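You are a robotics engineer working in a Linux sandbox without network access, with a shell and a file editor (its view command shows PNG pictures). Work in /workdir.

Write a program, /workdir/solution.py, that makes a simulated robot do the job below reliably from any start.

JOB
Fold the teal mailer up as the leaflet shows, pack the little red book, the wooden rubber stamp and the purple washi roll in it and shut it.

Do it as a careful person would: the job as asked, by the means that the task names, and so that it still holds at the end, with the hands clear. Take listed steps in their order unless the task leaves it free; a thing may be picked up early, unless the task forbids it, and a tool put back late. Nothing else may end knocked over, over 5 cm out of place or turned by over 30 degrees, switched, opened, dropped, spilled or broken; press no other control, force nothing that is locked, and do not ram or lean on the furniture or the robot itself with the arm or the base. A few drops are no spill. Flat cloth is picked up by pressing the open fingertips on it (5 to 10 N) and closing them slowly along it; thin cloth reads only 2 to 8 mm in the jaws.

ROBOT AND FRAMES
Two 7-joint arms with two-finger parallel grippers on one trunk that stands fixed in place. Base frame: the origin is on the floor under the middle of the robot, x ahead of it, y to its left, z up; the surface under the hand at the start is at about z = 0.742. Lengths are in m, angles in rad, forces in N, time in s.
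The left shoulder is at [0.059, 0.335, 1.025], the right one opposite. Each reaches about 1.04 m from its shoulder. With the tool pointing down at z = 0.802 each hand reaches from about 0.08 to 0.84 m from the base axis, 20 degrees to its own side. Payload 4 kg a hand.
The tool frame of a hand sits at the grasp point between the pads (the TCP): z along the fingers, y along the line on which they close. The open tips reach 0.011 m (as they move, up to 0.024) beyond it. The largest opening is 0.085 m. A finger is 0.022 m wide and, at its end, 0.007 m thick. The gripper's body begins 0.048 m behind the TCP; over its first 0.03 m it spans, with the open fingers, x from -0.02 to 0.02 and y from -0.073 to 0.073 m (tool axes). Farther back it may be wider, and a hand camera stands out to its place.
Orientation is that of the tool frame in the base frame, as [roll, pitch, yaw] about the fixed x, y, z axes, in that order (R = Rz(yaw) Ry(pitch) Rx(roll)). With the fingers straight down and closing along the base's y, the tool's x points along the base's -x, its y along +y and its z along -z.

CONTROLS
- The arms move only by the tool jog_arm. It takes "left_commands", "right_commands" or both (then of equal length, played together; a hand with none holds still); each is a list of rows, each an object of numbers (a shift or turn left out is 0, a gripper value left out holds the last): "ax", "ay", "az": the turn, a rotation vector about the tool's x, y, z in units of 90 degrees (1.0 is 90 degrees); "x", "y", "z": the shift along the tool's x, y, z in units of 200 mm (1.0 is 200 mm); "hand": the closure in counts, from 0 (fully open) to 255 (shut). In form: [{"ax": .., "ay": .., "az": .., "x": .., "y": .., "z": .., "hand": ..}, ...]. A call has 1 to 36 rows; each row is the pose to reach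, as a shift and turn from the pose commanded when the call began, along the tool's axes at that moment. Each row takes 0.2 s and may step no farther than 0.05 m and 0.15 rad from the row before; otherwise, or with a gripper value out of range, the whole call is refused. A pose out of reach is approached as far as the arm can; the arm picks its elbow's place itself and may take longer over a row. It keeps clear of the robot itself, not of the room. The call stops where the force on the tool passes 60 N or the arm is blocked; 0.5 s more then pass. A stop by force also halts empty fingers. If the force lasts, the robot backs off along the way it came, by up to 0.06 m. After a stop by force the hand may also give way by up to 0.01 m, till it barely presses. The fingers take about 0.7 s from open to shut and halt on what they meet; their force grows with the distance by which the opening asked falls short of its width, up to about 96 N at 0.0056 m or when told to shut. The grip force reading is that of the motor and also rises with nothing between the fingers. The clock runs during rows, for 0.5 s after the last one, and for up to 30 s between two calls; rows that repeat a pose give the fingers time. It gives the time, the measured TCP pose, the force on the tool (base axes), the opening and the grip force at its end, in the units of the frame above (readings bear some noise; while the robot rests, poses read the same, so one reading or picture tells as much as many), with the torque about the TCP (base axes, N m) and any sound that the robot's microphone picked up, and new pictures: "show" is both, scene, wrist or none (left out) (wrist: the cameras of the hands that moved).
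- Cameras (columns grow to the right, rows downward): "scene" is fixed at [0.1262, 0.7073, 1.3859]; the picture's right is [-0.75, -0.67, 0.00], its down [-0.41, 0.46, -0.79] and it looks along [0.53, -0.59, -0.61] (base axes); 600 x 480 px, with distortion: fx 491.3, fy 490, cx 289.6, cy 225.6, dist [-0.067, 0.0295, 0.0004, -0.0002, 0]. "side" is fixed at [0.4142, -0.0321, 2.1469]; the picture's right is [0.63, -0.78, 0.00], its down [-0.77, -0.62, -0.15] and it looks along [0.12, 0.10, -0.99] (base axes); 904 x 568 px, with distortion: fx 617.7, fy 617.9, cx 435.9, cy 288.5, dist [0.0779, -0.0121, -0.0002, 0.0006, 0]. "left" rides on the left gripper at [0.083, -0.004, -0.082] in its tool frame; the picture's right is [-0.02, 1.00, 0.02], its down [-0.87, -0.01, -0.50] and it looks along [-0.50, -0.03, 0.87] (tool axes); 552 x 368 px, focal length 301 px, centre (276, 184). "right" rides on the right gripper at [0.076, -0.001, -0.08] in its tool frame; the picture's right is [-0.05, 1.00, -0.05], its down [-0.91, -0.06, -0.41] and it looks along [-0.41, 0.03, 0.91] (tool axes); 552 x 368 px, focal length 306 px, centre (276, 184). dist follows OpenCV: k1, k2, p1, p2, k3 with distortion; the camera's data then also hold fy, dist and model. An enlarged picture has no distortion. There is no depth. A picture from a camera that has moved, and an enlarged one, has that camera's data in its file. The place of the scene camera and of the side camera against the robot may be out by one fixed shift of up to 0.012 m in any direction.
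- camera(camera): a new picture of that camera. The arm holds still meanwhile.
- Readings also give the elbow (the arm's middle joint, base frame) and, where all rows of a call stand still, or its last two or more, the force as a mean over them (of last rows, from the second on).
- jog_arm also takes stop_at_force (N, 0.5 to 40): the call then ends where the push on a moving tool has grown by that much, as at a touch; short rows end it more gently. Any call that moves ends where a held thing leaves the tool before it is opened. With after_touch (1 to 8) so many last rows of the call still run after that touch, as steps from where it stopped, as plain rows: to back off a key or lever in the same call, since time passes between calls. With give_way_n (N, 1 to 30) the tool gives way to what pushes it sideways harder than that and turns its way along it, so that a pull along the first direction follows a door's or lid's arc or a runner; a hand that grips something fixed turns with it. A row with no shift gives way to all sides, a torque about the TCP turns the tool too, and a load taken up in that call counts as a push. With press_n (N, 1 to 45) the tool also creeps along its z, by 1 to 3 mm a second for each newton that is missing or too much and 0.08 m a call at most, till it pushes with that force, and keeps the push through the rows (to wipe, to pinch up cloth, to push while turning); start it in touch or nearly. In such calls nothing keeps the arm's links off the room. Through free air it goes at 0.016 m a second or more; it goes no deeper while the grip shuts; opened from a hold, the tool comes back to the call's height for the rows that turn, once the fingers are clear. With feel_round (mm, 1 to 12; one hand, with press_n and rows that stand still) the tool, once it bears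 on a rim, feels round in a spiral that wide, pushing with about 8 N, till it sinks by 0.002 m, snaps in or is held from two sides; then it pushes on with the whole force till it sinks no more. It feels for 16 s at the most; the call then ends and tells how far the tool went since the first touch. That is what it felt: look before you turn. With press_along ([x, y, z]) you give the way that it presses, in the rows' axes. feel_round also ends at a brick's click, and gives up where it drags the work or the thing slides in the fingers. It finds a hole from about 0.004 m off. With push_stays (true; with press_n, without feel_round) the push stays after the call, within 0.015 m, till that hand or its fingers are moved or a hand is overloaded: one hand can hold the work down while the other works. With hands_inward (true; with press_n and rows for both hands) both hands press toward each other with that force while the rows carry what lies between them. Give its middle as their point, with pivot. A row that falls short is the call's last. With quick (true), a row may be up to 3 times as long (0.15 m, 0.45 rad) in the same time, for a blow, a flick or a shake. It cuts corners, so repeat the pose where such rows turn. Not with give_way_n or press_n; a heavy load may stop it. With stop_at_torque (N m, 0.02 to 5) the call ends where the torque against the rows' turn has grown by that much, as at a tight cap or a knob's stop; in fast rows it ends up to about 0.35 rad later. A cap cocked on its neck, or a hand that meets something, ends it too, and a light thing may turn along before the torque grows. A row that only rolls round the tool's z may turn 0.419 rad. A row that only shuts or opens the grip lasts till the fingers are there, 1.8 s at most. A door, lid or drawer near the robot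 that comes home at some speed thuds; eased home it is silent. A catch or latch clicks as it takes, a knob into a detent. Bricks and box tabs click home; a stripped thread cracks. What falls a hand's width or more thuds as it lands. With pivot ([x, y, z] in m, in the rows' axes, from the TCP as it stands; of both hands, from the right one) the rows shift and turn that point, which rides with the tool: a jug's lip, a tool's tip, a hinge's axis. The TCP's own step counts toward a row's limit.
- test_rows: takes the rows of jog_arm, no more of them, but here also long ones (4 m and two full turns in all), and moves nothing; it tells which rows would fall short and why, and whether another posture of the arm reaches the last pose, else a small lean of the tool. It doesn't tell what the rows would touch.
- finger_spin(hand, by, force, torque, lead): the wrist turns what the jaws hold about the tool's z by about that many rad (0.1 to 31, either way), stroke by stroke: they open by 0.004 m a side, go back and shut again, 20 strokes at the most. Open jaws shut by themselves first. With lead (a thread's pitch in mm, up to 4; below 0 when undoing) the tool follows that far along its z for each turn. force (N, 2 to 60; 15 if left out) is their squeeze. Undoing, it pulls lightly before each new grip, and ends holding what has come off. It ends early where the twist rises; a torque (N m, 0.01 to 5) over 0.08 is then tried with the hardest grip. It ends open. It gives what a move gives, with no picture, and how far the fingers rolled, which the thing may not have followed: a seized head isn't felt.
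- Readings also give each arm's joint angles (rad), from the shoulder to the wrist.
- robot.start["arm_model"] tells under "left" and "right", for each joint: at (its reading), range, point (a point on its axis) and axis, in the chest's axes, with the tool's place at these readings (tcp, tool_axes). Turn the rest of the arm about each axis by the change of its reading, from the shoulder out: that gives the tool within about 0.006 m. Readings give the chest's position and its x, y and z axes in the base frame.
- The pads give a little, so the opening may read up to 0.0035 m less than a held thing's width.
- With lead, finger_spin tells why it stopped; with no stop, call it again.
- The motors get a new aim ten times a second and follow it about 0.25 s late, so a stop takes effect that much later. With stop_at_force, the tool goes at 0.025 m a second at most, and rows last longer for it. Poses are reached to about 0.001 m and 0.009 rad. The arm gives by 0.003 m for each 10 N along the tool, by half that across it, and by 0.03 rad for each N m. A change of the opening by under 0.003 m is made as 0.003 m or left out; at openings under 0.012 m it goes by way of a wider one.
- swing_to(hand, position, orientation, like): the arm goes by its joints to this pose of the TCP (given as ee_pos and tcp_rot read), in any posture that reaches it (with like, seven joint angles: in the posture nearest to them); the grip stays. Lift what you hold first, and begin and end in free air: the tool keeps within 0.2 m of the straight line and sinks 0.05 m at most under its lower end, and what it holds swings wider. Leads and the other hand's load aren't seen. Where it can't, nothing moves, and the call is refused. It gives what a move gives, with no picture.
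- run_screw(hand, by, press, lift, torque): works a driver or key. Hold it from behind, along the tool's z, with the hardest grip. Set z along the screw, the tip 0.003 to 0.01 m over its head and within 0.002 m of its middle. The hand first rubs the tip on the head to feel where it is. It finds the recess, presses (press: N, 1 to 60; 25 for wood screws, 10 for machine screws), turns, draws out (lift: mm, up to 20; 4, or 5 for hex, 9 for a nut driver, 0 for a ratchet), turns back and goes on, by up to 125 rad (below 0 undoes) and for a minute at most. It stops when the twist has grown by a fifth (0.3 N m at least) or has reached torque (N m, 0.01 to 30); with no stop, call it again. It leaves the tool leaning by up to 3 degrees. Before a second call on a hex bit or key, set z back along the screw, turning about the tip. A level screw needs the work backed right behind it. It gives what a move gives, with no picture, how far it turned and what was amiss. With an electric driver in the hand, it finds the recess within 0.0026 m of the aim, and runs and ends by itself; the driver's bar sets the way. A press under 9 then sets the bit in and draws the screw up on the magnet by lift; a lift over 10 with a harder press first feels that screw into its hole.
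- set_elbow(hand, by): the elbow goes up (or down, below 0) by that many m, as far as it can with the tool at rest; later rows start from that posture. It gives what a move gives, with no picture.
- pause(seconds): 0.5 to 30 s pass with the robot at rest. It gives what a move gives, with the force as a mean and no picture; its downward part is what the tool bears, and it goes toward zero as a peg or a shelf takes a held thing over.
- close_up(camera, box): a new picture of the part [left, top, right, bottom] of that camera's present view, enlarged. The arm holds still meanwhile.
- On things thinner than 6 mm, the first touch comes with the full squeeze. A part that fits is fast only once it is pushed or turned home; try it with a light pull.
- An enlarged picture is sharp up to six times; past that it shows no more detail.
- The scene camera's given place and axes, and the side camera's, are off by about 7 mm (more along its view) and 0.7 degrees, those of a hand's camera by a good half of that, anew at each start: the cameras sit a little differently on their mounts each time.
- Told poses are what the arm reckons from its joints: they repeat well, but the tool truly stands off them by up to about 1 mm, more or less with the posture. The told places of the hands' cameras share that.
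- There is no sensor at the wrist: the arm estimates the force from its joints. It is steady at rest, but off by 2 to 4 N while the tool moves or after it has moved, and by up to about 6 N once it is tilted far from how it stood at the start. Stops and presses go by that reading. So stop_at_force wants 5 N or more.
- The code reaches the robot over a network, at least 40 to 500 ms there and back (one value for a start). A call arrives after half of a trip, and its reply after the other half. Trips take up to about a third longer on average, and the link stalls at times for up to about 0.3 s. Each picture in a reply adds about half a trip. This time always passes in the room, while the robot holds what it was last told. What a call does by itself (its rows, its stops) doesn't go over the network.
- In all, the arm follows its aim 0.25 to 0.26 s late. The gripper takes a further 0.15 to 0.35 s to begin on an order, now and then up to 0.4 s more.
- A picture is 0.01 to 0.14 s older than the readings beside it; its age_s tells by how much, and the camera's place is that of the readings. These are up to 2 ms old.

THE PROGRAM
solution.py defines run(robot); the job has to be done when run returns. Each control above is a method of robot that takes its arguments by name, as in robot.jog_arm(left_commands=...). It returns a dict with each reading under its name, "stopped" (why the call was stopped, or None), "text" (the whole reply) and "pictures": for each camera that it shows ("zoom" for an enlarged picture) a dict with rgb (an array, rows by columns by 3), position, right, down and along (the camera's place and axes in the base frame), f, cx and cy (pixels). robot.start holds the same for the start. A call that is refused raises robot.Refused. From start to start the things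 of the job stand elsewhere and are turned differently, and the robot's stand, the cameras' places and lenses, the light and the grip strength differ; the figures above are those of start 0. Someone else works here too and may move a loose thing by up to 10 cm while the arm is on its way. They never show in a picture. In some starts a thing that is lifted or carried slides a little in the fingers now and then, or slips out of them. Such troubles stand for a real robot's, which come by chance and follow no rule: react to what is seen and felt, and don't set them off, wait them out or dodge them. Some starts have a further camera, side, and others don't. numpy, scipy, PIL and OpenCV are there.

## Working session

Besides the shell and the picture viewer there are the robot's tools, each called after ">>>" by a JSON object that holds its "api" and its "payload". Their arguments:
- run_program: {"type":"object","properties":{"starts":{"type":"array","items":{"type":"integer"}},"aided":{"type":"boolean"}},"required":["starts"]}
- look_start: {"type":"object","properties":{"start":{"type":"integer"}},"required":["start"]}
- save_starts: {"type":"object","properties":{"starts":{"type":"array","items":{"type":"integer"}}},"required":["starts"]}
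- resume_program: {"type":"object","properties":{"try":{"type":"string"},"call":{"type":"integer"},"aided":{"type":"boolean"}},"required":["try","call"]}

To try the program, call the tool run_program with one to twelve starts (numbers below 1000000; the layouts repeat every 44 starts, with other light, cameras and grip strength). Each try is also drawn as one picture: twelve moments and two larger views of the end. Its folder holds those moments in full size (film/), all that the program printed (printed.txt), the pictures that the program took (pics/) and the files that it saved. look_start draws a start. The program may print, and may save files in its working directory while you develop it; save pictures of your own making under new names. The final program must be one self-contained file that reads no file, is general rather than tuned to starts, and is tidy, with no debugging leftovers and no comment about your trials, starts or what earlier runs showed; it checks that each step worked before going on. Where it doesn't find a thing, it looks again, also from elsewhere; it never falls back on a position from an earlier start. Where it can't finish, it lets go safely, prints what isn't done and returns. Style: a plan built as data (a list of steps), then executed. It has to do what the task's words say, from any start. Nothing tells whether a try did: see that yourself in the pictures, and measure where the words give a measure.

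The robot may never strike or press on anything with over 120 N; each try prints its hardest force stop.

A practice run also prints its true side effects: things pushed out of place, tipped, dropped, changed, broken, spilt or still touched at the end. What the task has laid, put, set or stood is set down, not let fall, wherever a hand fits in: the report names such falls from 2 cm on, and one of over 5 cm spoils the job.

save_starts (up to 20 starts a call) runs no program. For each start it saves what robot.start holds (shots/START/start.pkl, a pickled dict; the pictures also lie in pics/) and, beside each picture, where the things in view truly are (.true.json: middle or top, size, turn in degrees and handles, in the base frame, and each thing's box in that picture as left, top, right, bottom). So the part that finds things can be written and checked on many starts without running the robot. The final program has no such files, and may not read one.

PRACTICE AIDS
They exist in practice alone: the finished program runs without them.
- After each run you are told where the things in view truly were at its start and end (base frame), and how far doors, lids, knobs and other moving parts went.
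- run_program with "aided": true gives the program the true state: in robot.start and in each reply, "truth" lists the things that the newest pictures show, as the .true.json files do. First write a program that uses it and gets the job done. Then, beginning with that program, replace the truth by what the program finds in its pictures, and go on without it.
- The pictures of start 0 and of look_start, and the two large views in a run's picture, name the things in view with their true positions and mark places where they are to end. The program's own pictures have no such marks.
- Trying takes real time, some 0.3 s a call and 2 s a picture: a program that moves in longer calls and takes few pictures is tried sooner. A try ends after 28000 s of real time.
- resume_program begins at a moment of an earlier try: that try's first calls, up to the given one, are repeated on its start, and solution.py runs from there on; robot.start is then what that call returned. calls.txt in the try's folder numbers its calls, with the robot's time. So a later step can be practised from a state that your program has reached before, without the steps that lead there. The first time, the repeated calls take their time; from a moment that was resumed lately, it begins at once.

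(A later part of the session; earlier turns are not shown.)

>>> {"api": "run_program", "payload": {"starts": [2012,2013,2014,2015,2016,2017,2018,2019,2020,2021,2022,2023]}}

```text
start 2012: the program ran to its end; ended at 770 s after 389 calls; force stops 0; side effects: none; picture: runs/076_start2012/film.png
truly, at the start (base frame, m): teal mailer middle [0.384, 0.321, 0.748], turned -76.0 degrees; little red book middle [0.528, -0.076, 0.76], turned 138.0 degrees; teal mailer inside top [0.388, 0.322, 0.749], turned -76.0 degrees; wooden rubber stamp middle [0.449, -0.054, 0.761], turned 78.0 degrees; purple washi roll middle [0.382, -0.074, 0.761], turned 116.0 degrees; order board middle [0.452, -0.066, 0.753], turned -90.0 degrees; teal mailer right inner wall middle [0.435, 0.113, 0.748], turned to 0.0 degrees (shut 90.0, open 0.0); teal mailer right wall top middle [0.426, 0.151, 0.748], turned to 0.0 degrees (shut 90.0, open 0.0); teal mailer left back ear middle [0.446, 0.461, 0.748], turned to 0.0 degrees (shut 90.0, open 0.0); teal mailer left outer wall middle [0.351, 0.452, 0.748], turned to -0.0 degrees (shut 90.0, open 0.0); teal mailer left lid wing middle [0.54, 0.477, 0.748], turned to 0.0 degrees (shut 90.0, open 0.0); teal mailer right front ear middle [0.322, 0.18, 0.748], turned to -0.0 degrees (shut 90.0, open 0.0); teal mailer back wall middle [0.477, 0.344, 0.748], turned to -0.0 degrees (shut 90.0, open 0.0); teal mailer left wall top middle [0.342, 0.49, 0.748], turned to 0.0 degrees (shut 90.0, open 0.0); teal mailer right outer wall middle [0.416, 0.19, 0.748], turned to -0.0 degrees (shut 90.0, open 0.0); teal mailer left inner wall middle [0.332, 0.528, 0.748], turned to 0.0 degrees (shut 90.0, open 0.0)
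truly, at the end (base frame, m): teal mailer middle [0.483, 0.229, 0.748], turned -90.0 degrees; little red book middle [0.488, 0.274, 0.757], turned 179.0 degrees; teal mailer inside top [0.487, 0.228, 0.749], turned -90.0 degrees; teal mailer left wall top middle [0.484, 0.324, 0.821], turned to 87.6 degrees (shut 90.0, open 0.0); teal mailer right wall top middle [0.483, 0.133, 0.821], turned to 87.9 degrees (shut 90.0, open 0.0); teal mailer left lid wing middle [0.486, 0.314, 0.791], turned to 92.6 degrees (shut 90.0, open 0.0); teal mailer right back ear middle [0.515, 0.133, 0.783], turned to 89.5 degrees (shut 90.0, open 0.0); teal mailer lid middle [0.484, 0.228, 0.819], turned to 91.5 degrees (shut 90.0, open 0.0); teal mailer left front ear middle [0.451, 0.324, 0.783], turned to 89.5 degrees (shut 90.0, open 0.0); teal mailer left inner wall middle [0.484, 0.32, 0.785], turned to 91.8 degrees (shut 90.0, open 0.0); teal mailer left outer wall middle [0.484, 0.327, 0.785], turned to 89.6 degrees (shut 90.0, open 0.0); teal mailer right outer wall middle [0.483, 0.13, 0.785], turned to 89.6 degrees (shut 90.0, open 0.0); teal mailer right lid wing middle [0.485, 0.143, 0.791], turned to 93.0 degrees (shut 90.0, open 0.0); teal mailer right inner wall middle [0.483, 0.137, 0.785], turned to 91.6 degrees (shut 90.0, open 0.0); teal mailer left back ear middle [0.516, 0.323, 0.783], turned to 89.5 degrees (shut 90.0, open 0.0); teal mailer front wall middle [0.424, 0.229, 0.784], turned to 89.4 degrees (shut 90.0, open 0.0)
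truly, parts that move: teal mailer right inner wall turns from 90 (shut) to 0 (open) degrees: 0 at the start, 0 to 104.2 on the way, 91.6 at the end; teal mailer right wall top turns from 90 (shut) to 0 (open) degrees: 0 at the start, -0.5 to 99 on the way, 87.9 at the end; teal mailer left back ear turns from 90 (shut) to 0 (open) degrees: 0 at the start, -78.8 to 162.6 on the way, 89.5 at the end; teal mailer left outer wall turns from 90 (shut) to 0 (open) degrees: -0 at the start, -0 to 90.3 on the way, 89.6 at the end; teal mailer left lid wing turns from 90 (shut) to 0 (open) degrees: 0 at the start, 0 to 158 on the way, 92.6 at the end; teal mailer right front ear turns from 90 (shut) to 0 (open) degrees: -0 at the start, -78.9 to 171.6 on the way, 89.5 at the end; teal mailer back wall turns from 90 (shut) to 0 (open) degrees: -0 at the start, -0 to 163.2 on the way, 90.8 at the end; teal mailer left wall top turns from 90 (shut) to 0 (open) degrees: 0 at the start, 0 to 99 on the way, 87.6 at the end
The mailer is folded, packed and shut.

start 2013: the program ran to its end; ended at 692 s after 381 calls; force stops 0; side effects: none; picture: runs/076_start2013/film.png
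truly, at the start (base frame, m): teal mailer middle [0.356, 0.244, 0.742], turned -74.0 degrees; little red book middle [0.342, -0.292, 0.755], turned -105.0 degrees; teal mailer inside top [0.36, 0.246, 0.744], turned -74.0 degrees; wooden rubber stamp middle [0.348, -0.203, 0.756], turned 76.0 degrees; purple washi roll middle [0.331, -0.11, 0.755], turned 81.0 degrees; teal mailer back wall middle [0.449, 0.27, 0.742], turned to -0.0 degrees (shut 90.0, open 0.0); teal mailer lid middle [0.539, 0.295, 0.742], turned to -0.0 degrees (shut 90.0, open 0.0); teal mailer right back ear middle [0.48, 0.153, 0.742], turned to 0.0 degrees (shut 90.0, open 0.0); teal mailer right lid wing middle [0.569, 0.185, 0.742], turned to 0.0 degrees (shut 90.0, open 0.0); teal mailer left back ear middle [0.415, 0.387, 0.742], turned to 0.0 degrees (shut 90.0, open 0.0); teal mailer tuck flap middle [0.626, 0.319, 0.742], turned to -0.0 degrees (shut 90.0, open 0.0); teal mailer left lid wing middle [0.508, 0.405, 0.742], turned to 0.0 degrees (shut 90.0, open 0.0); teal mailer right outer wall middle [0.393, 0.114, 0.742], turned to -0.0 degrees (shut 90.0, open 0.0); order board middle [0.329, -0.21, 0.748], turned 180.0 degrees; teal mailer right wall top middle [0.403, 0.076, 0.742], turned to 0.0 degrees (shut 90.0, open 0.0); teal mailer left outer wall middle [0.32, 0.375, 0.742], turned to -0.0 degrees (shut 90.0, open 0.0)
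truly, at the end (base frame, m): teal mailer middle [0.498, 0.198, 0.742], turned -90.0 degrees; little red book middle [0.5, 0.242, 0.751], turned 178.0 degrees; teal mailer inside top [0.502, 0.198, 0.744], turned -90.0 degrees; wooden rubber stamp middle [0.473, 0.17, 0.752], turned 90.0 degrees; purple washi roll middle [0.525, 0.168, 0.752], turned 170.0 degrees; teal mailer left wall top middle [0.497, 0.294, 0.815], turned to 87.4 degrees (shut 90.0, open 0.0); teal mailer right wall top middle [0.499, 0.103, 0.815], turned to 88.1 degrees (shut 90.0, open 0.0); teal mailer left lid wing middle [0.499, 0.284, 0.786], turned to 93.2 degrees (shut 90.0, open 0.0); teal mailer lid middle [0.499, 0.198, 0.813], turned to 91.5 degrees (shut 90.0, open 0.0); teal mailer right back ear middle [0.531, 0.104, 0.777], turned to 89.5 degrees (shut 90.0, open 0.0); teal mailer left front ear middle [0.465, 0.293, 0.778], turned to 89.5 degrees (shut 90.0, open 0.0); teal mailer left inner wall middle [0.498, 0.29, 0.78], turned to 92.0 degrees (shut 90.0, open 0.0); teal mailer left outer wall middle [0.497, 0.297, 0.779], turned to 89.6 degrees (shut 90.0, open 0.0); teal mailer right outer wall middle [0.499, 0.1, 0.779], turned to 89.6 degrees (shut 90.0, open 0.0); teal mailer right lid wing middle [0.501, 0.113, 0.786], turned to 93.2 degrees (shut 90.0, open 0.0); teal mailer right inner wall middle [0.499, 0.107, 0.779], turned to 91.3 degrees (shut 90.0, open 0.0)
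truly, parts that move: teal mailer back wall turns from 90 (shut) to 0 (open) degrees: -0 at the start, -0 to 163.2 on the way, 90.8 at the end; teal mailer lid turns from 90 (shut) to 0 (open) degrees: -0 at the start, -26.5 to 91.5 on the way, 91.5 at the end; teal mailer right back ear turns from 90 (shut) to 0 (open) degrees: 0 at the start, -78.8 to 162.5 on the way, 89.5 at the end; teal mailer right lid wing turns from 90 (shut) to 0 (open) degrees: 0 at the start, 0 to 159.5 on the way, 93.2 at the end; teal mailer left back ear turns from 90 (shut) to 0 (open) degrees: 0 at the start, -78.8 to 166 on the way, 89.5 at the end; teal mailer tuck flap turns from 90 (shut) to 0 (open) degrees: -0 at the start, -0.6 to 118.3 on the way, 88.1 at the end; teal mailer left lid wing turns from 90 (shut) to 0 (open) degrees: 0 at the start, 0 to 159.6 on the way, 93.2 at the end; teal mailer right outer wall turns from 90 (shut) to 0 (open) degrees: -0 at the start, -0 to 90.4 on the way, 89.6 at the end
The mailer is folded, packed and shut.

start 2014: the program ran to its end; ended at 872 s after 420 calls; force stops 0; side effects: none; picture: runs/076_start2014/film.png
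truly, at the start (base frame, m): teal mailer middle [0.469, 0.22, 0.75], turned -127.0 degrees; little red book middle [0.473, -0.265, 0.762], turned 17.0 degrees; teal mailer inside top [0.472, 0.218, 0.751], turned -127.0 degrees; wooden rubber stamp middle [0.383, -0.26, 0.763], turned 79.0 degrees; purple washi roll middle [0.304, -0.265, 0.762], turned 114.0 degrees; teal mailer back wall middle [0.545, 0.163, 0.75], turned to -0.0 degrees (shut 90.0, open 0.0); teal mailer right back ear middle [0.471, 0.067, 0.75], turned to 0.0 degrees (shut 90.0, open 0.0); teal mailer lid middle [0.62, 0.107, 0.75], turned to -0.0 degrees (shut 90.0, open 0.0); teal mailer right lid wing middle [0.552, 0.015, 0.75], turned to 0.0 degrees (shut 90.0, open 0.0); teal mailer right outer wall middle [0.388, 0.112, 0.75], turned to -0.0 degrees (shut 90.0, open 0.0); order board middle [0.403, -0.26, 0.756], turned -96.0 degrees; teal mailer left back ear middle [0.617, 0.261, 0.75], turned to 0.0 degrees (shut 90.0, open 0.0); teal mailer right wall top middle [0.364, 0.08, 0.75], turned to 0.0 degrees (shut 90.0, open 0.0); teal mailer left lid wing middle [0.689, 0.198, 0.75], turned to 0.0 degrees (shut 90.0, open 0.0); teal mailer left outer wall middle [0.55, 0.328, 0.75], turned to -0.0 degrees (shut 90.0, open 0.0); teal mailer front wall middle [0.393, 0.277, 0.75], turned to 0.0 degrees (shut 90.0, open 0.0)
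truly, at the end (base frame, m): teal mailer middle [0.505, 0.2, 0.75], turned -87.0 degrees; little red book middle [0.506, 0.244, 0.759], turned -178.0 degrees; wooden rubber stamp middle [0.481, 0.174, 0.76], turned 92.0 degrees; purple washi roll middle [0.537, 0.172, 0.759], turned 154.0 degrees; teal mailer left wall top middle [0.501, 0.295, 0.823], turned to 85.9 degrees (shut 90.0, open 0.0); teal mailer right wall top middle [0.51, 0.105, 0.823], turned to 89.3 degrees (shut 90.0, open 0.0); teal mailer left lid wing middle [0.503, 0.286, 0.793], turned to 92.7 degrees (shut 90.0, open 0.0); teal mailer lid middle [0.506, 0.2, 0.82], turned to 91.5 degrees (shut 90.0, open 0.0); teal mailer left front ear middle [0.468, 0.293, 0.785], turned to 89.5 degrees (shut 90.0, open 0.0); teal mailer left inner wall middle [0.501, 0.291, 0.787], turned to 93.5 degrees (shut 90.0, open 0.0); teal mailer left outer wall middle [0.501, 0.298, 0.787], turned to 89.6 degrees (shut 90.0, open 0.0); teal mailer right outer wall middle [0.51, 0.102, 0.787], turned to 89.6 degrees (shut 90.0, open 0.0); teal mailer right lid wing middle [0.511, 0.115, 0.793], turned to 92.9 degrees (shut 90.0, open 0.0); teal mailer left back ear middle [0.533, 0.297, 0.785], turned to 89.5 degrees (shut 90.0, open 0.0); teal mailer right inner wall middle [0.51, 0.109, 0.787], turned to 90.1 degrees (shut 90.0, open 0.0); teal mailer front wall middle [0.446, 0.197, 0.786], turned to 89.4 degrees (shut 90.0, open 0.0)
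truly, parts that move: teal mailer back wall turns from 90 (shut) to 0 (open) degrees: -0 at the start, -0 to 163.3 on the way, 90.8 at the end; teal mailer right back ear turns from 90 (shut) to 0 (open) degrees: 0 at the start, -78.8 to 160.5 on the way, 89.5 at the end; teal mailer lid turns from 90 (shut) to 0 (open) degrees: -0 at the start, -26.8 to 91.5 on the way, 91.5 at the end; teal mailer right lid wing turns from 90 (shut) to 0 (open) degrees: 0 at the start, 0 to 158.6 on the way, 92.9 at the end; teal mailer right outer wall turns from 90 (shut) to 0 (open) degrees: -0 at the start, -0 to 90.4 on the way, 89.6 at the end; teal mailer left back ear turns from 90 (shut) to 0 (open) degrees: 0 at the start, -78.8 to 163.6 on the way, 89.5 at the end; teal mailer right wall top turns from 90 (shut) to 0 (open) degrees: 0 at the start, -0.4 to 99.1 on the way, 89.3 at the end; teal mailer left lid wing turns from 90 (shut) to 0 (open) degrees: 0 at the start, 0 to 158.4 on the way, 92.7 at the end
The mailer is folded, packed and shut.

start 2015: the program ran to its end; ended at 754 s after 389 calls; force stops 0; side effects: none; picture: runs/076_start2015/film.png
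truly, at the start (base frame, m): teal mailer middle [0.543, 0.266, 0.748], turned -67.0 degrees; little red book middle [0.573, -0.141, 0.76], turned 39.0 degrees; teal mailer inside top [0.547, 0.268, 0.749], turned -67.0 degrees; wooden rubber stamp middle [0.488, -0.132, 0.761], turned -106.0 degrees; purple washi roll middle [0.38, -0.152, 0.761], turned 32.0 degrees; order board middle [0.486, -0.148, 0.753], turned -91.0 degrees; teal mailer left front ear middle [0.408, 0.34, 0.748], turned to -0.0 degrees (shut 90.0, open 0.0); teal mailer front wall middle [0.456, 0.228, 0.748], turned to 0.0 degrees (shut 90.0, open 0.0); teal mailer left outer wall middle [0.489, 0.39, 0.748], turned to -0.0 degrees (shut 90.0, open 0.0); teal mailer left wall top middle [0.473, 0.427, 0.748], turned to 0.0 degrees (shut 90.0, open 0.0); teal mailer left inner wall middle [0.458, 0.463, 0.748], turned to 0.0 degrees (shut 90.0, open 0.0); teal mailer left back ear middle [0.581, 0.415, 0.748], turned to 0.0 degrees (shut 90.0, open 0.0); teal mailer back wall middle [0.631, 0.305, 0.748], turned to -0.0 degrees (shut 90.0, open 0.0); teal mailer right front ear middle [0.505, 0.118, 0.748], turned to -0.0 degrees (shut 90.0, open 0.0); teal mailer right outer wall middle [0.597, 0.143, 0.748], turned to -0.0 degrees (shut 90.0, open 0.0); folded red t-shirt middle [0.617, -0.344, 0.776]
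truly, at the end (base frame, m): teal mailer middle [0.492, 0.196, 0.748], turned -89.0 degrees; little red book middle [0.496, 0.241, 0.757], turned 180.0 degrees; teal mailer inside top [0.496, 0.196, 0.749], turned -89.0 degrees; wooden rubber stamp middle [0.465, 0.169, 0.758], turned -90.0 degrees; purple washi roll middle [0.516, 0.167, 0.758], turned 62.0 degrees; teal mailer left wall top middle [0.491, 0.291, 0.821], turned to 89.9 degrees (shut 90.0, open 0.0); teal mailer right wall top middle [0.493, 0.101, 0.821], turned to 86.7 degrees (shut 90.0, open 0.0); teal mailer left lid wing middle [0.493, 0.282, 0.791], turned to 92.7 degrees (shut 90.0, open 0.0); teal mailer right back ear middle [0.525, 0.101, 0.782], turned to 89.5 degrees (shut 90.0, open 0.0); teal mailer lid middle [0.493, 0.196, 0.818], turned to 91.5 degrees (shut 90.0, open 0.0); teal mailer left front ear middle [0.458, 0.291, 0.783], turned to 89.5 degrees (shut 90.0, open 0.0); teal mailer left inner wall middle [0.491, 0.288, 0.785], turned to 89.6 degrees (shut 90.0, open 0.0); teal mailer left outer wall middle [0.491, 0.295, 0.784], turned to 89.6 degrees (shut 90.0, open 0.0); teal mailer right outer wall middle [0.493, 0.098, 0.784], turned to 89.6 degrees (shut 90.0, open 0.0); teal mailer right lid wing middle [0.495, 0.111, 0.791], turned to 94.1 degrees (shut 90.0, open 0.0); teal mailer right inner wall middle [0.493, 0.105, 0.785], turned to 92.7 degrees (shut 90.0, open 0.0)
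truly, parts that move: teal mailer left front ear turns from 90 (shut) to 0 (open) degrees: -0 at the start, -78.9 to 172 on the way, 89.5 at the end; teal mailer front wall turns from 90 (shut) to 0 (open) degrees: 0 at the start, 0 to 161.6 on the way, 89.4 at the end; teal mailer left outer wall turns from 90 (shut) to 0 (open) degrees: -0 at the start, -0 to 90.4 on the way, 89.6 at the end; teal mailer left wall top turns from 90 (shut) to 0 (open) degrees: 0 at the start, 0 to 98.6 on the way, 89.9 at the end; teal mailer left inner wall turns from 90 (shut) to 0 (open) degrees: 0 at the start, 0 to 110.8 on the way, 89.6 at the end; teal mailer left back ear turns from 90 (shut) to 0 (open) degrees: 0 at the start, -78.8 to 165.5 on the way, 89.5 at the end; teal mailer back wall turns from 90 (shut) to 0 (open) degrees: -0 at the start, -0 to 163.2 on the way, 90.8 at the end; teal mailer right front ear turns from 90 (shut) to 0 (open) degrees: -0 at the start, -78.9 to 172 on the way, 89.5 at the end
The mailer is folded, packed and shut.

start 2016: the program ran to its end; ended at 745 s after 388 calls; force stops 0; side effects: none; picture: runs/076_start2016/film.png
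truly, at the start (base frame, m): teal mailer middle [0.425, 0.148, 0.733], turned -70.0 degrees; little red book middle [0.572, -0.268, 0.746], turned -108.0 degrees; teal mailer inside top [0.429, 0.15, 0.735], turned -70.0 degrees; wooden rubber stamp middle [0.464, -0.249, 0.747], turned -175.0 degrees; purple washi roll middle [0.374, -0.232, 0.746], turned -85.0 degrees; teal mailer back wall middle [0.515, 0.181, 0.733], turned to -0.0 degrees (shut 90.0, open 0.0); teal mailer right back ear middle [0.555, 0.066, 0.733], turned to 0.0 degrees (shut 90.0, open 0.0); order board middle [0.475, -0.25, 0.739], turned -91.0 degrees; teal mailer lid middle [0.604, 0.213, 0.733], turned to -0.0 degrees (shut 90.0, open 0.0); teal mailer right lid wing middle [0.642, 0.105, 0.733], turned to 0.0 degrees (shut 90.0, open 0.0); teal mailer right outer wall middle [0.471, 0.021, 0.733], turned to -0.0 degrees (shut 90.0, open 0.0); teal mailer right wall top middle [0.485, -0.016, 0.733], turned to 0.0 degrees (shut 90.0, open 0.0); teal mailer left back ear middle [0.473, 0.294, 0.733], turned to 0.0 degrees (shut 90.0, open 0.0); teal mailer left lid wing middle [0.565, 0.32, 0.733], turned to 0.0 degrees (shut 90.0, open 0.0); teal mailer front wall middle [0.336, 0.116, 0.733], turned to 0.0 degrees (shut 90.0, open 0.0); teal mailer right inner wall middle [0.498, -0.053, 0.733], turned to 0.0 degrees (shut 90.0, open 0.0)
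truly, at the end (base frame, m): teal mailer middle [0.496, 0.203, 0.733], turned -91.0 degrees; little red book middle [0.498, 0.245, 0.742], turned 178.0 degrees; teal mailer inside top [0.5, 0.203, 0.735], turned -91.0 degrees; wooden rubber stamp middle [0.468, 0.175, 0.743], turned -91.0 degrees; purple washi roll middle [0.521, 0.172, 0.742], turned -56.0 degrees; teal mailer left wall top middle [0.498, 0.298, 0.807], turned to 86.7 degrees (shut 90.0, open 0.0); teal mailer right wall top middle [0.495, 0.107, 0.807], turned to 86.9 degrees (shut 90.0, open 0.0); teal mailer left lid wing middle [0.499, 0.289, 0.777], turned to 91.8 degrees (shut 90.0, open 0.0); teal mailer left front ear middle [0.465, 0.298, 0.769], turned to 89.5 degrees (shut 90.0, open 0.0); teal mailer lid middle [0.497, 0.203, 0.804], turned to 91.5 degrees (shut 90.0, open 0.0); teal mailer right back ear middle [0.527, 0.107, 0.768], turned to 89.5 degrees (shut 90.0, open 0.0); teal mailer left inner wall middle [0.498, 0.294, 0.771], turned to 92.7 degrees (shut 90.0, open 0.0); teal mailer left outer wall middle [0.498, 0.301, 0.77], turned to 89.6 degrees (shut 90.0, open 0.0); teal mailer right outer wall middle [0.495, 0.104, 0.77], turned to 89.6 degrees (shut 90.0, open 0.0); teal mailer right lid wing middle [0.497, 0.117, 0.777], turned to 92.3 degrees (shut 90.0, open 0.0); teal mailer right inner wall middle [0.495, 0.111, 0.771], turned to 92.5 degrees (shut 90.0, open 0.0)
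truly, parts that move: teal mailer back wall turns from 90 (shut) to 0 (open) degrees: -0 at the start, -0 to 163.1 on the way, 90.8 at the end; teal mailer right back ear turns from 90 (shut) to 0 (open) degrees: 0 at the start, -78.8 to 161.3 on the way, 89.5 at the end; teal mailer lid turns from 90 (shut) to 0 (open) degrees: -0 at the start, -26.4 to 91.5 on the way, 91.5 at the end; teal mailer right lid wing turns from 90 (shut) to 0 (open) degrees: 0 at the start, 0 to 159 on the way, 92.3 at the end; teal mailer right outer wall turns from 90 (shut) to 0 (open) degrees: -0 at the start, -0 to 90.4 on the way, 89.6 at the end; teal mailer right wall top turns from 90 (shut) to 0 (open) degrees: 0 at the start, -0.4 to 99.3 on the way, 86.9 at the end; teal mailer left back ear turns from 90 (shut) to 0 (open) degrees: 0 at the start, -78.8 to 165.3 on the way, 89.5 at the end; teal mailer left lid wing turns from 90 (shut) to 0 (open) degrees: 0 at the start, 0 to 158 on the way, 91.8 at the end
The mailer is folded, packed and shut.

start 2017: the program ran to its end; ended at 823 s after 396 calls; force stops 0; side effects: none; picture: runs/076_start2017/film.png
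truly, at the start (base frame, m): teal mailer middle [0.389, 0.376, 0.738], turned -75.0 degrees; little red book middle [0.59, -0.016, 0.75], turned 92.0 degrees; teal mailer inside top [0.393, 0.377, 0.739], turned -75.0 degrees; wooden rubber stamp middle [0.494, -0.039, 0.751], turned -95.0 degrees; purple washi roll middle [0.414, -0.028, 0.75], turned -152.0 degrees; order board middle [0.502, -0.025, 0.743], turned -80.0 degrees; folded red t-shirt middle [0.626, -0.216, 0.766]; teal mailer left back ear middle [0.449, 0.517, 0.738], turned to 0.0 degrees (shut 90.0, open 0.0); teal mailer back wall middle [0.481, 0.4, 0.738], turned to -0.0 degrees (shut 90.0, open 0.0); folded red t-shirt middle [0.633, -0.21, 0.746]; teal mailer right inner wall middle [0.443, 0.169, 0.738], turned to 0.0 degrees (shut 90.0, open 0.0); teal mailer left outer wall middle [0.355, 0.506, 0.738], turned to -0.0 degrees (shut 90.0, open 0.0); teal mailer left wall top middle [0.344, 0.545, 0.738], turned to 0.0 degrees (shut 90.0, open 0.0); teal mailer left lid wing middle [0.543, 0.534, 0.738], turned to 0.0 degrees (shut 90.0, open 0.0); teal mailer lid middle [0.572, 0.424, 0.738], turned to -0.0 degrees (shut 90.0, open 0.0); teal mailer left inner wall middle [0.335, 0.583, 0.738], turned to 0.0 degrees (shut 90.0, open 0.0)
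truly, at the end (base frame, m): teal mailer middle [0.436, 0.268, 0.738], turned -90.0 degrees; little red book middle [0.447, 0.313, 0.747], turned -3.0 degrees; teal mailer inside top [0.44, 0.268, 0.739], turned -90.0 degrees; wooden rubber stamp middle [0.415, 0.243, 0.748], turned -90.0 degrees; purple washi roll middle [0.468, 0.241, 0.747], turned -123.0 degrees; teal mailer left wall top middle [0.436, 0.363, 0.811], turned to 88.3 degrees (shut 90.0, open 0.0); teal mailer right wall top middle [0.436, 0.173, 0.811], turned to 89.3 degrees (shut 90.0, open 0.0); teal mailer left lid wing middle [0.437, 0.354, 0.781], turned to 91.9 degrees (shut 90.0, open 0.0); teal mailer right back ear middle [0.468, 0.173, 0.772], turned to 89.5 degrees (shut 90.0, open 0.0); teal mailer lid middle [0.436, 0.268, 0.809], turned to 91.2 degrees (shut 90.0, open 0.0); teal mailer left front ear middle [0.403, 0.363, 0.773], turned to 89.5 degrees (shut 90.0, open 0.0); teal mailer left inner wall middle [0.436, 0.359, 0.775], turned to 91.2 degrees (shut 90.0, open 0.0); teal mailer left outer wall middle [0.436, 0.367, 0.774], turned to 89.6 degrees (shut 90.0, open 0.0); teal mailer right outer wall middle [0.436, 0.169, 0.774], turned to 89.6 degrees (shut 90.0, open 0.0); teal mailer right lid wing middle [0.437, 0.182, 0.781], turned to 92.8 degrees (shut 90.0, open 0.0); teal mailer right inner wall middle [0.436, 0.177, 0.775], turned to 90.2 degrees (shut 90.0, open 0.0)
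truly, parts that move: teal mailer left back ear turns from 90 (shut) to 0 (open) degrees: 0 at the start, -73.7 to 165.1 on the way, 89.5 at the end; teal mailer back wall turns from 90 (shut) to 0 (open) degrees: -0 at the start, -0 to 161.7 on the way, 90.8 at the end; teal mailer right inner wall turns from 90 (shut) to 0 (open) degrees: 0 at the start, 0 to 99.2 on the way, 90.2 at the end; teal mailer left outer wall turns from 90 (shut) to 0 (open) degrees: -0 at the start, -0 to 90.4 on the way, 89.6 at the end; teal mailer left wall top turns from 90 (shut) to 0 (open) degrees: 0 at the start, 0 to 99.2 on the way, 88.3 at the end; teal mailer left lid wing turns from 90 (shut) to 0 (open) degrees: 0 at the start, 0 to 157.3 on the way, 91.9 at the end; teal mailer lid turns from 90 (shut) to 0 (open) degrees: -0 at the start, -23.7 to 91.5 on the way, 91.2 at the end; teal mailer left inner wall turns from 90 (shut) to 0 (open) degrees: 0 at the start, 0 to 100.1 on the way, 91.2 at the end
The mailer is folded, packed and shut.

start 2018: the program ran to its end; ended at 738 s after 392 calls; force stops 0; side effects: none; picture: runs/076_start2018/film.png
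truly, at the start (base frame, m): teal mailer middle [0.541, 0.262, 0.739], turned -67.0 degrees; little red book middle [0.592, -0.136, 0.752], turned -62.0 degrees; teal mailer inside top [0.545, 0.264, 0.741], turned -67.0 degrees; wooden rubber stamp middle [0.492, -0.171, 0.752], turned -49.0 degrees; purple washi roll middle [0.422, -0.12, 0.752], turned 176.0 degrees; order board middle [0.503, -0.143, 0.745], turned -92.0 degrees; folded red t-shirt middle [0.578, -0.352, 0.768]; folded red t-shirt middle [0.582, -0.345, 0.748]; teal mailer front wall middle [0.453, 0.225, 0.739], turned to 0.0 degrees (shut 90.0, open 0.0); teal mailer right front ear middle [0.502, 0.113, 0.739], turned to -0.0 degrees (shut 90.0, open 0.0); teal mailer left front ear middle [0.407, 0.337, 0.739], turned to -0.0 degrees (shut 90.0, open 0.0); teal mailer right inner wall middle [0.625, 0.065, 0.739], turned to 0.0 degrees (shut 90.0, open 0.0); teal mailer right outer wall middle [0.594, 0.138, 0.739], turned to -0.0 degrees (shut 90.0, open 0.0); teal mailer right wall top middle [0.609, 0.101, 0.739], turned to 0.0 degrees (shut 90.0, open 0.0); teal mailer left outer wall middle [0.488, 0.386, 0.739], turned to -0.0 degrees (shut 90.0, open 0.0); teal mailer back wall middle [0.629, 0.299, 0.739], turned to -0.0 degrees (shut 90.0, open 0.0)
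truly, at the end (base frame, m): teal mailer middle [0.502, 0.201, 0.739], turned -90.0 degrees; little red book middle [0.507, 0.253, 0.749], turned -3.0 degrees; teal mailer inside top [0.506, 0.201, 0.741], turned -90.0 degrees; wooden rubber stamp middle [0.476, 0.175, 0.749], turned 90.0 degrees; purple washi roll middle [0.531, 0.173, 0.749], turned -155.0 degrees; teal mailer left wall top middle [0.502, 0.297, 0.812], turned to 87.3 degrees (shut 90.0, open 0.0); teal mailer right wall top middle [0.502, 0.106, 0.812], turned to 87.7 degrees (shut 90.0, open 0.0); teal mailer left lid wing middle [0.504, 0.287, 0.783], turned to 92.9 degrees (shut 90.0, open 0.0); teal mailer lid middle [0.503, 0.201, 0.81], turned to 91.5 degrees (shut 90.0, open 0.0); teal mailer right back ear middle [0.534, 0.106, 0.774], turned to 89.5 degrees (shut 90.0, open 0.0); teal mailer left front ear middle [0.469, 0.297, 0.775], turned to 89.5 degrees (shut 90.0, open 0.0); teal mailer left inner wall middle [0.502, 0.293, 0.777], turned to 92.1 degrees (shut 90.0, open 0.0); teal mailer left outer wall middle [0.502, 0.3, 0.776], turned to 89.6 degrees (shut 90.0, open 0.0); teal mailer right outer wall middle [0.502, 0.103, 0.776], turned to 89.6 degrees (shut 90.0, open 0.0); teal mailer right lid wing middle [0.504, 0.115, 0.783], turned to 91.9 degrees (shut 90.0, open 0.0); teal mailer right inner wall middle [0.502, 0.11, 0.777], turned to 91.7 degrees (shut 90.0, open 0.0)
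truly, parts that move: teal mailer front wall turns from 90 (shut) to 0 (open) degrees: 0 at the start, 0 to 161.4 on the way, 89.4 at the end; teal mailer right front ear turns from 90 (shut) to 0 (open) degrees: -0 at the start, -78.5 to 171.2 on the way, 89.5 at the end; teal mailer left front ear turns from 90 (shut) to 0 (open) degrees: -0 at the start, -78.5 to 171.9 on the way, 89.5 at the end; teal mailer right inner wall turns from 90 (shut) to 0 (open) degrees: 0 at the start, 0 to 109.3 on the way, 91.7 at the end; teal mailer right outer wall turns from 90 (shut) to 0 (open) degrees: -0 at the start, -0 to 90.4 on the way, 89.6 at the end; teal mailer right wall top turns from 90 (shut) to 0 (open) degrees: 0 at the start, -0.2 to 99.3 on the way, 87.7 at the end; teal mailer left outer wall turns from 90 (shut) to 0 (open) degrees: -0 at the start, -0 to 90.4 on the way, 89.6 at the end; teal mailer back wall turns from 90 (shut) to 0 (open) degrees: -0 at the start, -0 to 163.3 on the way, 90.8 at the end
The mailer is folded, packed and shut.

start 2019: the program ran to its end; ended at 718 s after 391 calls; force stops 0; side effects: none; picture: runs/076_start2019/film.png
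truly, at the start (base frame, m): teal mailer middle [0.426, 0.213, 0.733], turned -51.0 degrees; little red book middle [0.566, -0.169, 0.746], turned -66.0 degrees; teal mailer inside top [0.429, 0.215, 0.735], turned -51.0 degrees; wooden rubber stamp middle [0.497, -0.191, 0.746], turned -137.0 degrees; purple washi roll middle [0.39, -0.175, 0.746], turned 169.0 degrees; teal mailer back wall middle [0.5, 0.273, 0.733], turned to -0.0 degrees (shut 90.0, open 0.0); teal mailer right back ear middle [0.576, 0.179, 0.733], turned to 0.0 degrees (shut 90.0, open 0.0); order board middle [0.494, -0.179, 0.739], turned -83.0 degrees; teal mailer right outer wall middle [0.511, 0.108, 0.733], turned to -0.0 degrees (shut 90.0, open 0.0); teal mailer lid middle [0.572, 0.333, 0.733], turned to -0.0 degrees (shut 90.0, open 0.0); teal mailer right wall top middle [0.537, 0.078, 0.733], turned to 0.0 degrees (shut 90.0, open 0.0); teal mailer right lid wing middle [0.645, 0.244, 0.733], turned to 0.0 degrees (shut 90.0, open 0.0); teal mailer front wall middle [0.352, 0.152, 0.733], turned to 0.0 degrees (shut 90.0, open 0.0); teal mailer left back ear middle [0.422, 0.366, 0.733], turned to 0.0 degrees (shut 90.0, open 0.0); teal mailer right front ear middle [0.43, 0.059, 0.733], turned to -0.0 degrees (shut 90.0, open 0.0); teal mailer right inner wall middle [0.562, 0.047, 0.733], turned to 0.0 degrees (shut 90.0, open 0.0)
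truly, at the end (base frame, m): teal mailer middle [0.501, 0.2, 0.733], turned -91.0 degrees; little red book middle [0.504, 0.246, 0.743], turned -2.0 degrees; teal mailer inside top [0.505, 0.2, 0.735], turned -91.0 degrees; wooden rubber stamp middle [0.478, 0.172, 0.743], turned -91.0 degrees; purple washi roll middle [0.53, 0.169, 0.743], turned -158.0 degrees; teal mailer left wall top middle [0.502, 0.295, 0.806], turned to 87.2 degrees (shut 90.0, open 0.0); teal mailer right wall top middle [0.5, 0.105, 0.806], turned to 89.1 degrees (shut 90.0, open 0.0); teal mailer left lid wing middle [0.504, 0.286, 0.777], turned to 92.4 degrees (shut 90.0, open 0.0); teal mailer right back ear middle [0.531, 0.104, 0.768], turned to 89.5 degrees (shut 90.0, open 0.0); teal mailer left front ear middle [0.47, 0.296, 0.769], turned to 89.5 degrees (shut 90.0, open 0.0); teal mailer lid middle [0.501, 0.2, 0.804], turned to 91.5 degrees (shut 90.0, open 0.0); teal mailer left inner wall middle [0.502, 0.291, 0.771], turned to 92.2 degrees (shut 90.0, open 0.0); teal mailer left outer wall middle [0.502, 0.299, 0.77], turned to 89.6 degrees (shut 90.0, open 0.0); teal mailer right outer wall middle [0.499, 0.101, 0.77], turned to 89.6 degrees (shut 90.0, open 0.0); teal mailer right lid wing middle [0.501, 0.114, 0.777], turned to 92.9 degrees (shut 90.0, open 0.0); teal mailer right inner wall middle [0.5, 0.109, 0.77], turned to 90.3 degrees (shut 90.0, open 0.0)
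truly, parts that move: teal mailer back wall turns from 90 (shut) to 0 (open) degrees: -0 at the start, -0 to 163.2 on the way, 90.8 at the end; teal mailer right back ear turns from 90 (shut) to 0 (open) degrees: 0 at the start, -78.8 to 162 on the way, 89.5 at the end; teal mailer right outer wall turns from 90 (shut) to 0 (open) degrees: -0 at the start, -0 to 90.4 on the way, 89.6 at the end; teal mailer lid turns from 90 (shut) to 0 (open) degrees: -0 at the start, -26.5 to 91.5 on the way, 91.5 at the end; teal mailer right wall top turns from 90 (shut) to 0 (open) degrees: 0 at the start, -0.4 to 99.3 on the way, 89.1 at the end; teal mailer right lid wing turns from 90 (shut) to 0 (open) degrees: 0 at the start, 0 to 158.7 on the way, 92.9 at the end; teal mailer front wall turns from 90 (shut) to 0 (open) degrees: 0 at the start, 0 to 161.7 on the way, 89.4 at the end; teal mailer left back ear turns from 90 (shut) to 0 (open) degrees: 0 at the start, -78.8 to 161.6 on the way, 89.5 at the end
The mailer is folded, packed and shut.

start 2020: the program ran to its end; ended at 744 s after 391 calls; force stops 0; side effects: none; picture: runs/076_start2020/film.png
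truly, at the start (base frame, m): teal mailer middle [0.405, 0.244, 0.749], turned -103.0 degrees; little red book middle [0.521, -0.151, 0.762], turned -76.0 degrees; teal mailer inside top [0.409, 0.243, 0.75], turned -103.0 degrees; wooden rubber stamp middle [0.349, -0.182, 0.762], turned -44.0 degrees; purple washi roll middle [0.443, -0.167, 0.762], turned -109.0 degrees; order board middle [0.446, -0.156, 0.754], turned -89.0 degrees; teal mailer back wall middle [0.498, 0.221, 0.749], turned to -0.0 degrees (shut 90.0, open 0.0); teal mailer lid middle [0.589, 0.2, 0.749], turned to -0.0 degrees (shut 90.0, open 0.0); teal mailer left back ear middle [0.525, 0.34, 0.749], turned to 0.0 degrees (shut 90.0, open 0.0); teal mailer right back ear middle [0.468, 0.104, 0.749], turned to 0.0 degrees (shut 90.0, open 0.0); folded red t-shirt middle [0.561, -0.367, 0.777]; teal mailer left lid wing middle [0.615, 0.311, 0.749], turned to 0.0 degrees (shut 90.0, open 0.0); teal mailer left outer wall middle [0.436, 0.375, 0.749], turned to -0.0 degrees (shut 90.0, open 0.0); teal mailer right lid wing middle [0.562, 0.088, 0.749], turned to 0.0 degrees (shut 90.0, open 0.0); folded red t-shirt middle [0.565, -0.359, 0.757]; teal mailer right outer wall middle [0.373, 0.112, 0.749], turned to -0.0 degrees (shut 90.0, open 0.0)
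truly, at the end (base frame, m): teal mailer middle [0.506, 0.203, 0.749], turned -91.0 degrees; little red book middle [0.51, 0.252, 0.759], turned 177.0 degrees; teal mailer inside top [0.51, 0.203, 0.75], turned -91.0 degrees; wooden rubber stamp middle [0.478, 0.174, 0.759], turned 90.0 degrees; purple washi roll middle [0.533, 0.172, 0.759], turned -75.0 degrees; teal mailer left wall top middle [0.507, 0.298, 0.822], turned to 88.4 degrees (shut 90.0, open 0.0); teal mailer right wall top middle [0.505, 0.107, 0.822], turned to 89.5 degrees (shut 90.0, open 0.0); teal mailer left lid wing middle [0.508, 0.288, 0.792], turned to 92.9 degrees (shut 90.0, open 0.0); teal mailer lid middle [0.506, 0.203, 0.819], turned to 91.5 degrees (shut 90.0, open 0.0); teal mailer left front ear middle [0.474, 0.298, 0.784], turned to 89.5 degrees (shut 90.0, open 0.0); teal mailer right back ear middle [0.537, 0.107, 0.784], turned to 89.5 degrees (shut 90.0, open 0.0); teal mailer left inner wall middle [0.506, 0.294, 0.786], turned to 91.1 degrees (shut 90.0, open 0.0); teal mailer left outer wall middle [0.507, 0.301, 0.786], turned to 89.6 degrees (shut 90.0, open 0.0); teal mailer right outer wall middle [0.505, 0.104, 0.786], turned to 89.6 degrees (shut 90.0, open 0.0); teal mailer right lid wing middle [0.507, 0.117, 0.792], turned to 92.8 degrees (shut 90.0, open 0.0); teal mailer right inner wall middle [0.505, 0.111, 0.786], turned to 90.0 degrees (shut 90.0, open 0.0)
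truly, parts that move: teal mailer back wall turns from 90 (shut) to 0 (open) degrees: -0 at the start, -0 to 163.3 on the way, 90.8 at the end; teal mailer lid turns from 90 (shut) to 0 (open) degrees: -0 at the start, -26.7 to 91.5 on the way, 91.5 at the end; teal mailer left back ear turns from 90 (shut) to 0 (open) degrees: 0 at the start, -78.8 to 167.1 on the way, 89.5 at the end; teal mailer right back ear turns from 90 (shut) to 0 (open) degrees: 0 at the start, -78.8 to 159.9 on the way, 89.5 at the end; teal mailer left lid wing turns from 90 (shut) to 0 (open) degrees: 0 at the start, 0 to 158.9 on the way, 92.9 at the end; teal mailer left outer wall turns from 90 (shut) to 0 (open) degrees: -0 at the start, -0 to 90.4 on the way, 89.6 at the end; teal mailer right lid wing turns from 90 (shut) to 0 (open) degrees: 0 at the start, 0 to 158.6 on the way, 92.8 at the end; teal mailer right outer wall turns from 90 (shut) to 0 (open) degrees: -0 at the start, -0 to 90.4 on the way, 89.6 at the end
The mailer is folded, packed and shut.

start 2021: the program ran to its end; ended at 851 s after 404 calls; force stops 0; side effects: none; picture: runs/076_start2021/film.png
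truly, at the start (base frame, m): teal mailer middle [0.46, 0.224, 0.732], turned -76.0 degrees; little red book middle [0.498, -0.215, 0.745], turned 11.0 degrees; teal mailer inside top [0.464, 0.225, 0.734], turned -76.0 degrees; wooden rubber stamp middle [0.339, -0.161, 0.746], turned -178.0 degrees; purple washi roll middle [0.423, -0.17, 0.745], turned 103.0 degrees; teal mailer back wall middle [0.553, 0.247, 0.732], turned to -0.0 degrees (shut 90.0, open 0.0); teal mailer left outer wall middle [0.427, 0.355, 0.732], turned to -0.0 degrees (shut 90.0, open 0.0); teal mailer front wall middle [0.368, 0.2, 0.732], turned to 0.0 degrees (shut 90.0, open 0.0); teal mailer left back ear middle [0.521, 0.365, 0.732], turned to 0.0 degrees (shut 90.0, open 0.0); teal mailer right back ear middle [0.581, 0.129, 0.732], turned to 0.0 degrees (shut 90.0, open 0.0); teal mailer right outer wall middle [0.493, 0.093, 0.732], turned to -0.0 degrees (shut 90.0, open 0.0); teal mailer lid middle [0.644, 0.271, 0.732], turned to -0.0 degrees (shut 90.0, open 0.0); teal mailer left wall top middle [0.417, 0.393, 0.732], turned to 0.0 degrees (shut 90.0, open 0.0); teal mailer left front ear middle [0.339, 0.318, 0.732], turned to -0.0 degrees (shut 90.0, open 0.0); teal mailer right front ear middle [0.399, 0.083, 0.732], turned to -0.0 degrees (shut 90.0, open 0.0); teal mailer left lid wing middle [0.615, 0.381, 0.732], turned to 0.0 degrees (shut 90.0, open 0.0)
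truly, at the end (base frame, m): teal mailer middle [0.532, 0.202, 0.732], turned -96.0 degrees; little red book middle [0.545, 0.248, 0.742], turned 172.0 degrees; teal mailer inside top [0.536, 0.202, 0.734], turned -96.0 degrees; wooden rubber stamp middle [0.508, 0.178, 0.742], turned -96.0 degrees; purple washi roll middle [0.56, 0.168, 0.742], turned 127.0 degrees; teal mailer left wall top middle [0.542, 0.297, 0.806], turned to 88.2 degrees (shut 90.0, open 0.0); teal mailer right wall top middle [0.521, 0.108, 0.806], turned to 85.0 degrees (shut 90.0, open 0.0); teal mailer left lid wing middle [0.542, 0.287, 0.778], turned to 93.6 degrees (shut 90.0, open 0.0); teal mailer lid middle [0.532, 0.202, 0.805], turned to 89.5 degrees (shut 90.0, open 0.0); teal mailer left front ear middle [0.509, 0.3, 0.768], turned to 89.5 degrees (shut 90.0, open 0.0); teal mailer right back ear middle [0.553, 0.104, 0.767], turned to 89.5 degrees (shut 90.0, open 0.0); teal mailer left inner wall middle [0.542, 0.293, 0.77], turned to 91.3 degrees (shut 90.0, open 0.0); teal mailer left outer wall middle [0.542, 0.3, 0.769], turned to 89.6 degrees (shut 90.0, open 0.0); teal mailer right outer wall middle [0.521, 0.104, 0.769], turned to 89.6 degrees (shut 90.0, open 0.0); teal mailer right lid wing middle [0.523, 0.117, 0.778], turned to 92.9 degrees (shut 90.0, open 0.0); teal mailer left back ear middle [0.574, 0.293, 0.767], turned to 89.5 degrees (shut 90.0, open 0.0)
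truly, parts that move: teal mailer back wall turns from 90 (shut) to 0 (open) degrees: -0 at the start, -0 to 154 on the way, 90.9 at the end; teal mailer left outer wall turns from 90 (shut) to 0 (open) degrees: -0 at the start, -0 to 90.4 on the way, 89.6 at the end; teal mailer front wall turns from 90 (shut) to 0 (open) degrees: 0 at the start, 0 to 161.5 on the way, 89.4 at the end; teal mailer left back ear turns from 90 (shut) to 0 (open) degrees: 0 at the start, -45.6 to 162.3 on the way, 89.5 at the end; teal mailer right back ear turns from 90 (shut) to 0 (open) degrees: 0 at the start, -45.6 to 160.5 on the way, 89.5 at the end; teal mailer right outer wall turns from 90 (shut) to 0 (open) degrees: -0 at the start, -0 to 90.4 on the way, 89.6 at the end; teal mailer lid turns from 90 (shut) to 0 (open) degrees: -0 at the start, -23.9 to 91.5 on the way, 89.5 at the end; teal mailer left wall top turns from 90 (shut) to 0 (open) degrees: 0 at the start, 0 to 99.2 on the way, 88.2 at the end
The mailer is folded, packed and shut.

start 2022: the program ran to its end; ended at 737 s after 387 calls; force stops 0; side effects: none; picture: runs/076_start2022/film.png
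truly, at the start (base frame, m): teal mailer middle [0.434, 0.218, 0.74], turned -64.0 degrees; little red book middle [0.598, -0.188, 0.752], turned 74.0 degrees; teal mailer inside top [0.438, 0.22, 0.742], turned -64.0 degrees; wooden rubber stamp middle [0.501, -0.198, 0.753], turned 156.0 degrees; purple washi roll middle [0.433, -0.171, 0.753], turned 50.0 degrees; order board middle [0.517, -0.178, 0.746], turned -86.0 degrees; teal mailer back wall middle [0.52, 0.261, 0.74], turned to -0.0 degrees (shut 90.0, open 0.0); teal mailer lid middle [0.604, 0.303, 0.74], turned to -0.0 degrees (shut 90.0, open 0.0); teal mailer left back ear middle [0.464, 0.369, 0.74], turned to 0.0 degrees (shut 90.0, open 0.0); teal mailer right back ear middle [0.573, 0.152, 0.74], turned to 0.0 degrees (shut 90.0, open 0.0); teal mailer left lid wing middle [0.553, 0.405, 0.74], turned to 0.0 degrees (shut 90.0, open 0.0); teal mailer left outer wall middle [0.374, 0.339, 0.74], turned to -0.0 degrees (shut 90.0, open 0.0); teal mailer right lid wing middle [0.655, 0.2, 0.74], turned to 0.0 degrees (shut 90.0, open 0.0); teal mailer right outer wall middle [0.494, 0.097, 0.74], turned to -0.0 degrees (shut 90.0, open 0.0); folded red t-shirt middle [0.689, -0.384, 0.769]; teal mailer front wall middle [0.349, 0.176, 0.74], turned to 0.0 degrees (shut 90.0, open 0.0)
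truly, at the end (base frame, m): teal mailer middle [0.496, 0.201, 0.74], turned -90.0 degrees; little red book middle [0.499, 0.244, 0.749], turned -1.0 degrees; teal mailer inside top [0.5, 0.201, 0.742], turned -90.0 degrees; wooden rubber stamp middle [0.469, 0.173, 0.75], turned -90.0 degrees; purple washi roll middle [0.523, 0.17, 0.75], turned 79.0 degrees; teal mailer left wall top middle [0.496, 0.296, 0.814], turned to 87.0 degrees (shut 90.0, open 0.0); teal mailer right wall top middle [0.496, 0.106, 0.814], turned to 86.7 degrees (shut 90.0, open 0.0); teal mailer left lid wing middle [0.498, 0.287, 0.784], turned to 92.7 degrees (shut 90.0, open 0.0); teal mailer lid middle [0.497, 0.201, 0.811], turned to 91.5 degrees (shut 90.0, open 0.0); teal mailer left front ear middle [0.463, 0.296, 0.776], turned to 89.5 degrees (shut 90.0, open 0.0); teal mailer right back ear middle [0.528, 0.106, 0.775], turned to 89.5 degrees (shut 90.0, open 0.0); teal mailer left inner wall middle [0.496, 0.293, 0.778], turned to 92.4 degrees (shut 90.0, open 0.0); teal mailer left outer wall middle [0.496, 0.3, 0.777], turned to 89.6 degrees (shut 90.0, open 0.0); teal mailer right outer wall middle [0.496, 0.103, 0.777], turned to 89.6 degrees (shut 90.0, open 0.0); teal mailer left back ear middle [0.528, 0.296, 0.775], turned to 89.5 degrees (shut 90.0, open 0.0); teal mailer right lid wing middle [0.498, 0.116, 0.784], turned to 94.0 degrees (shut 90.0, open 0.0)
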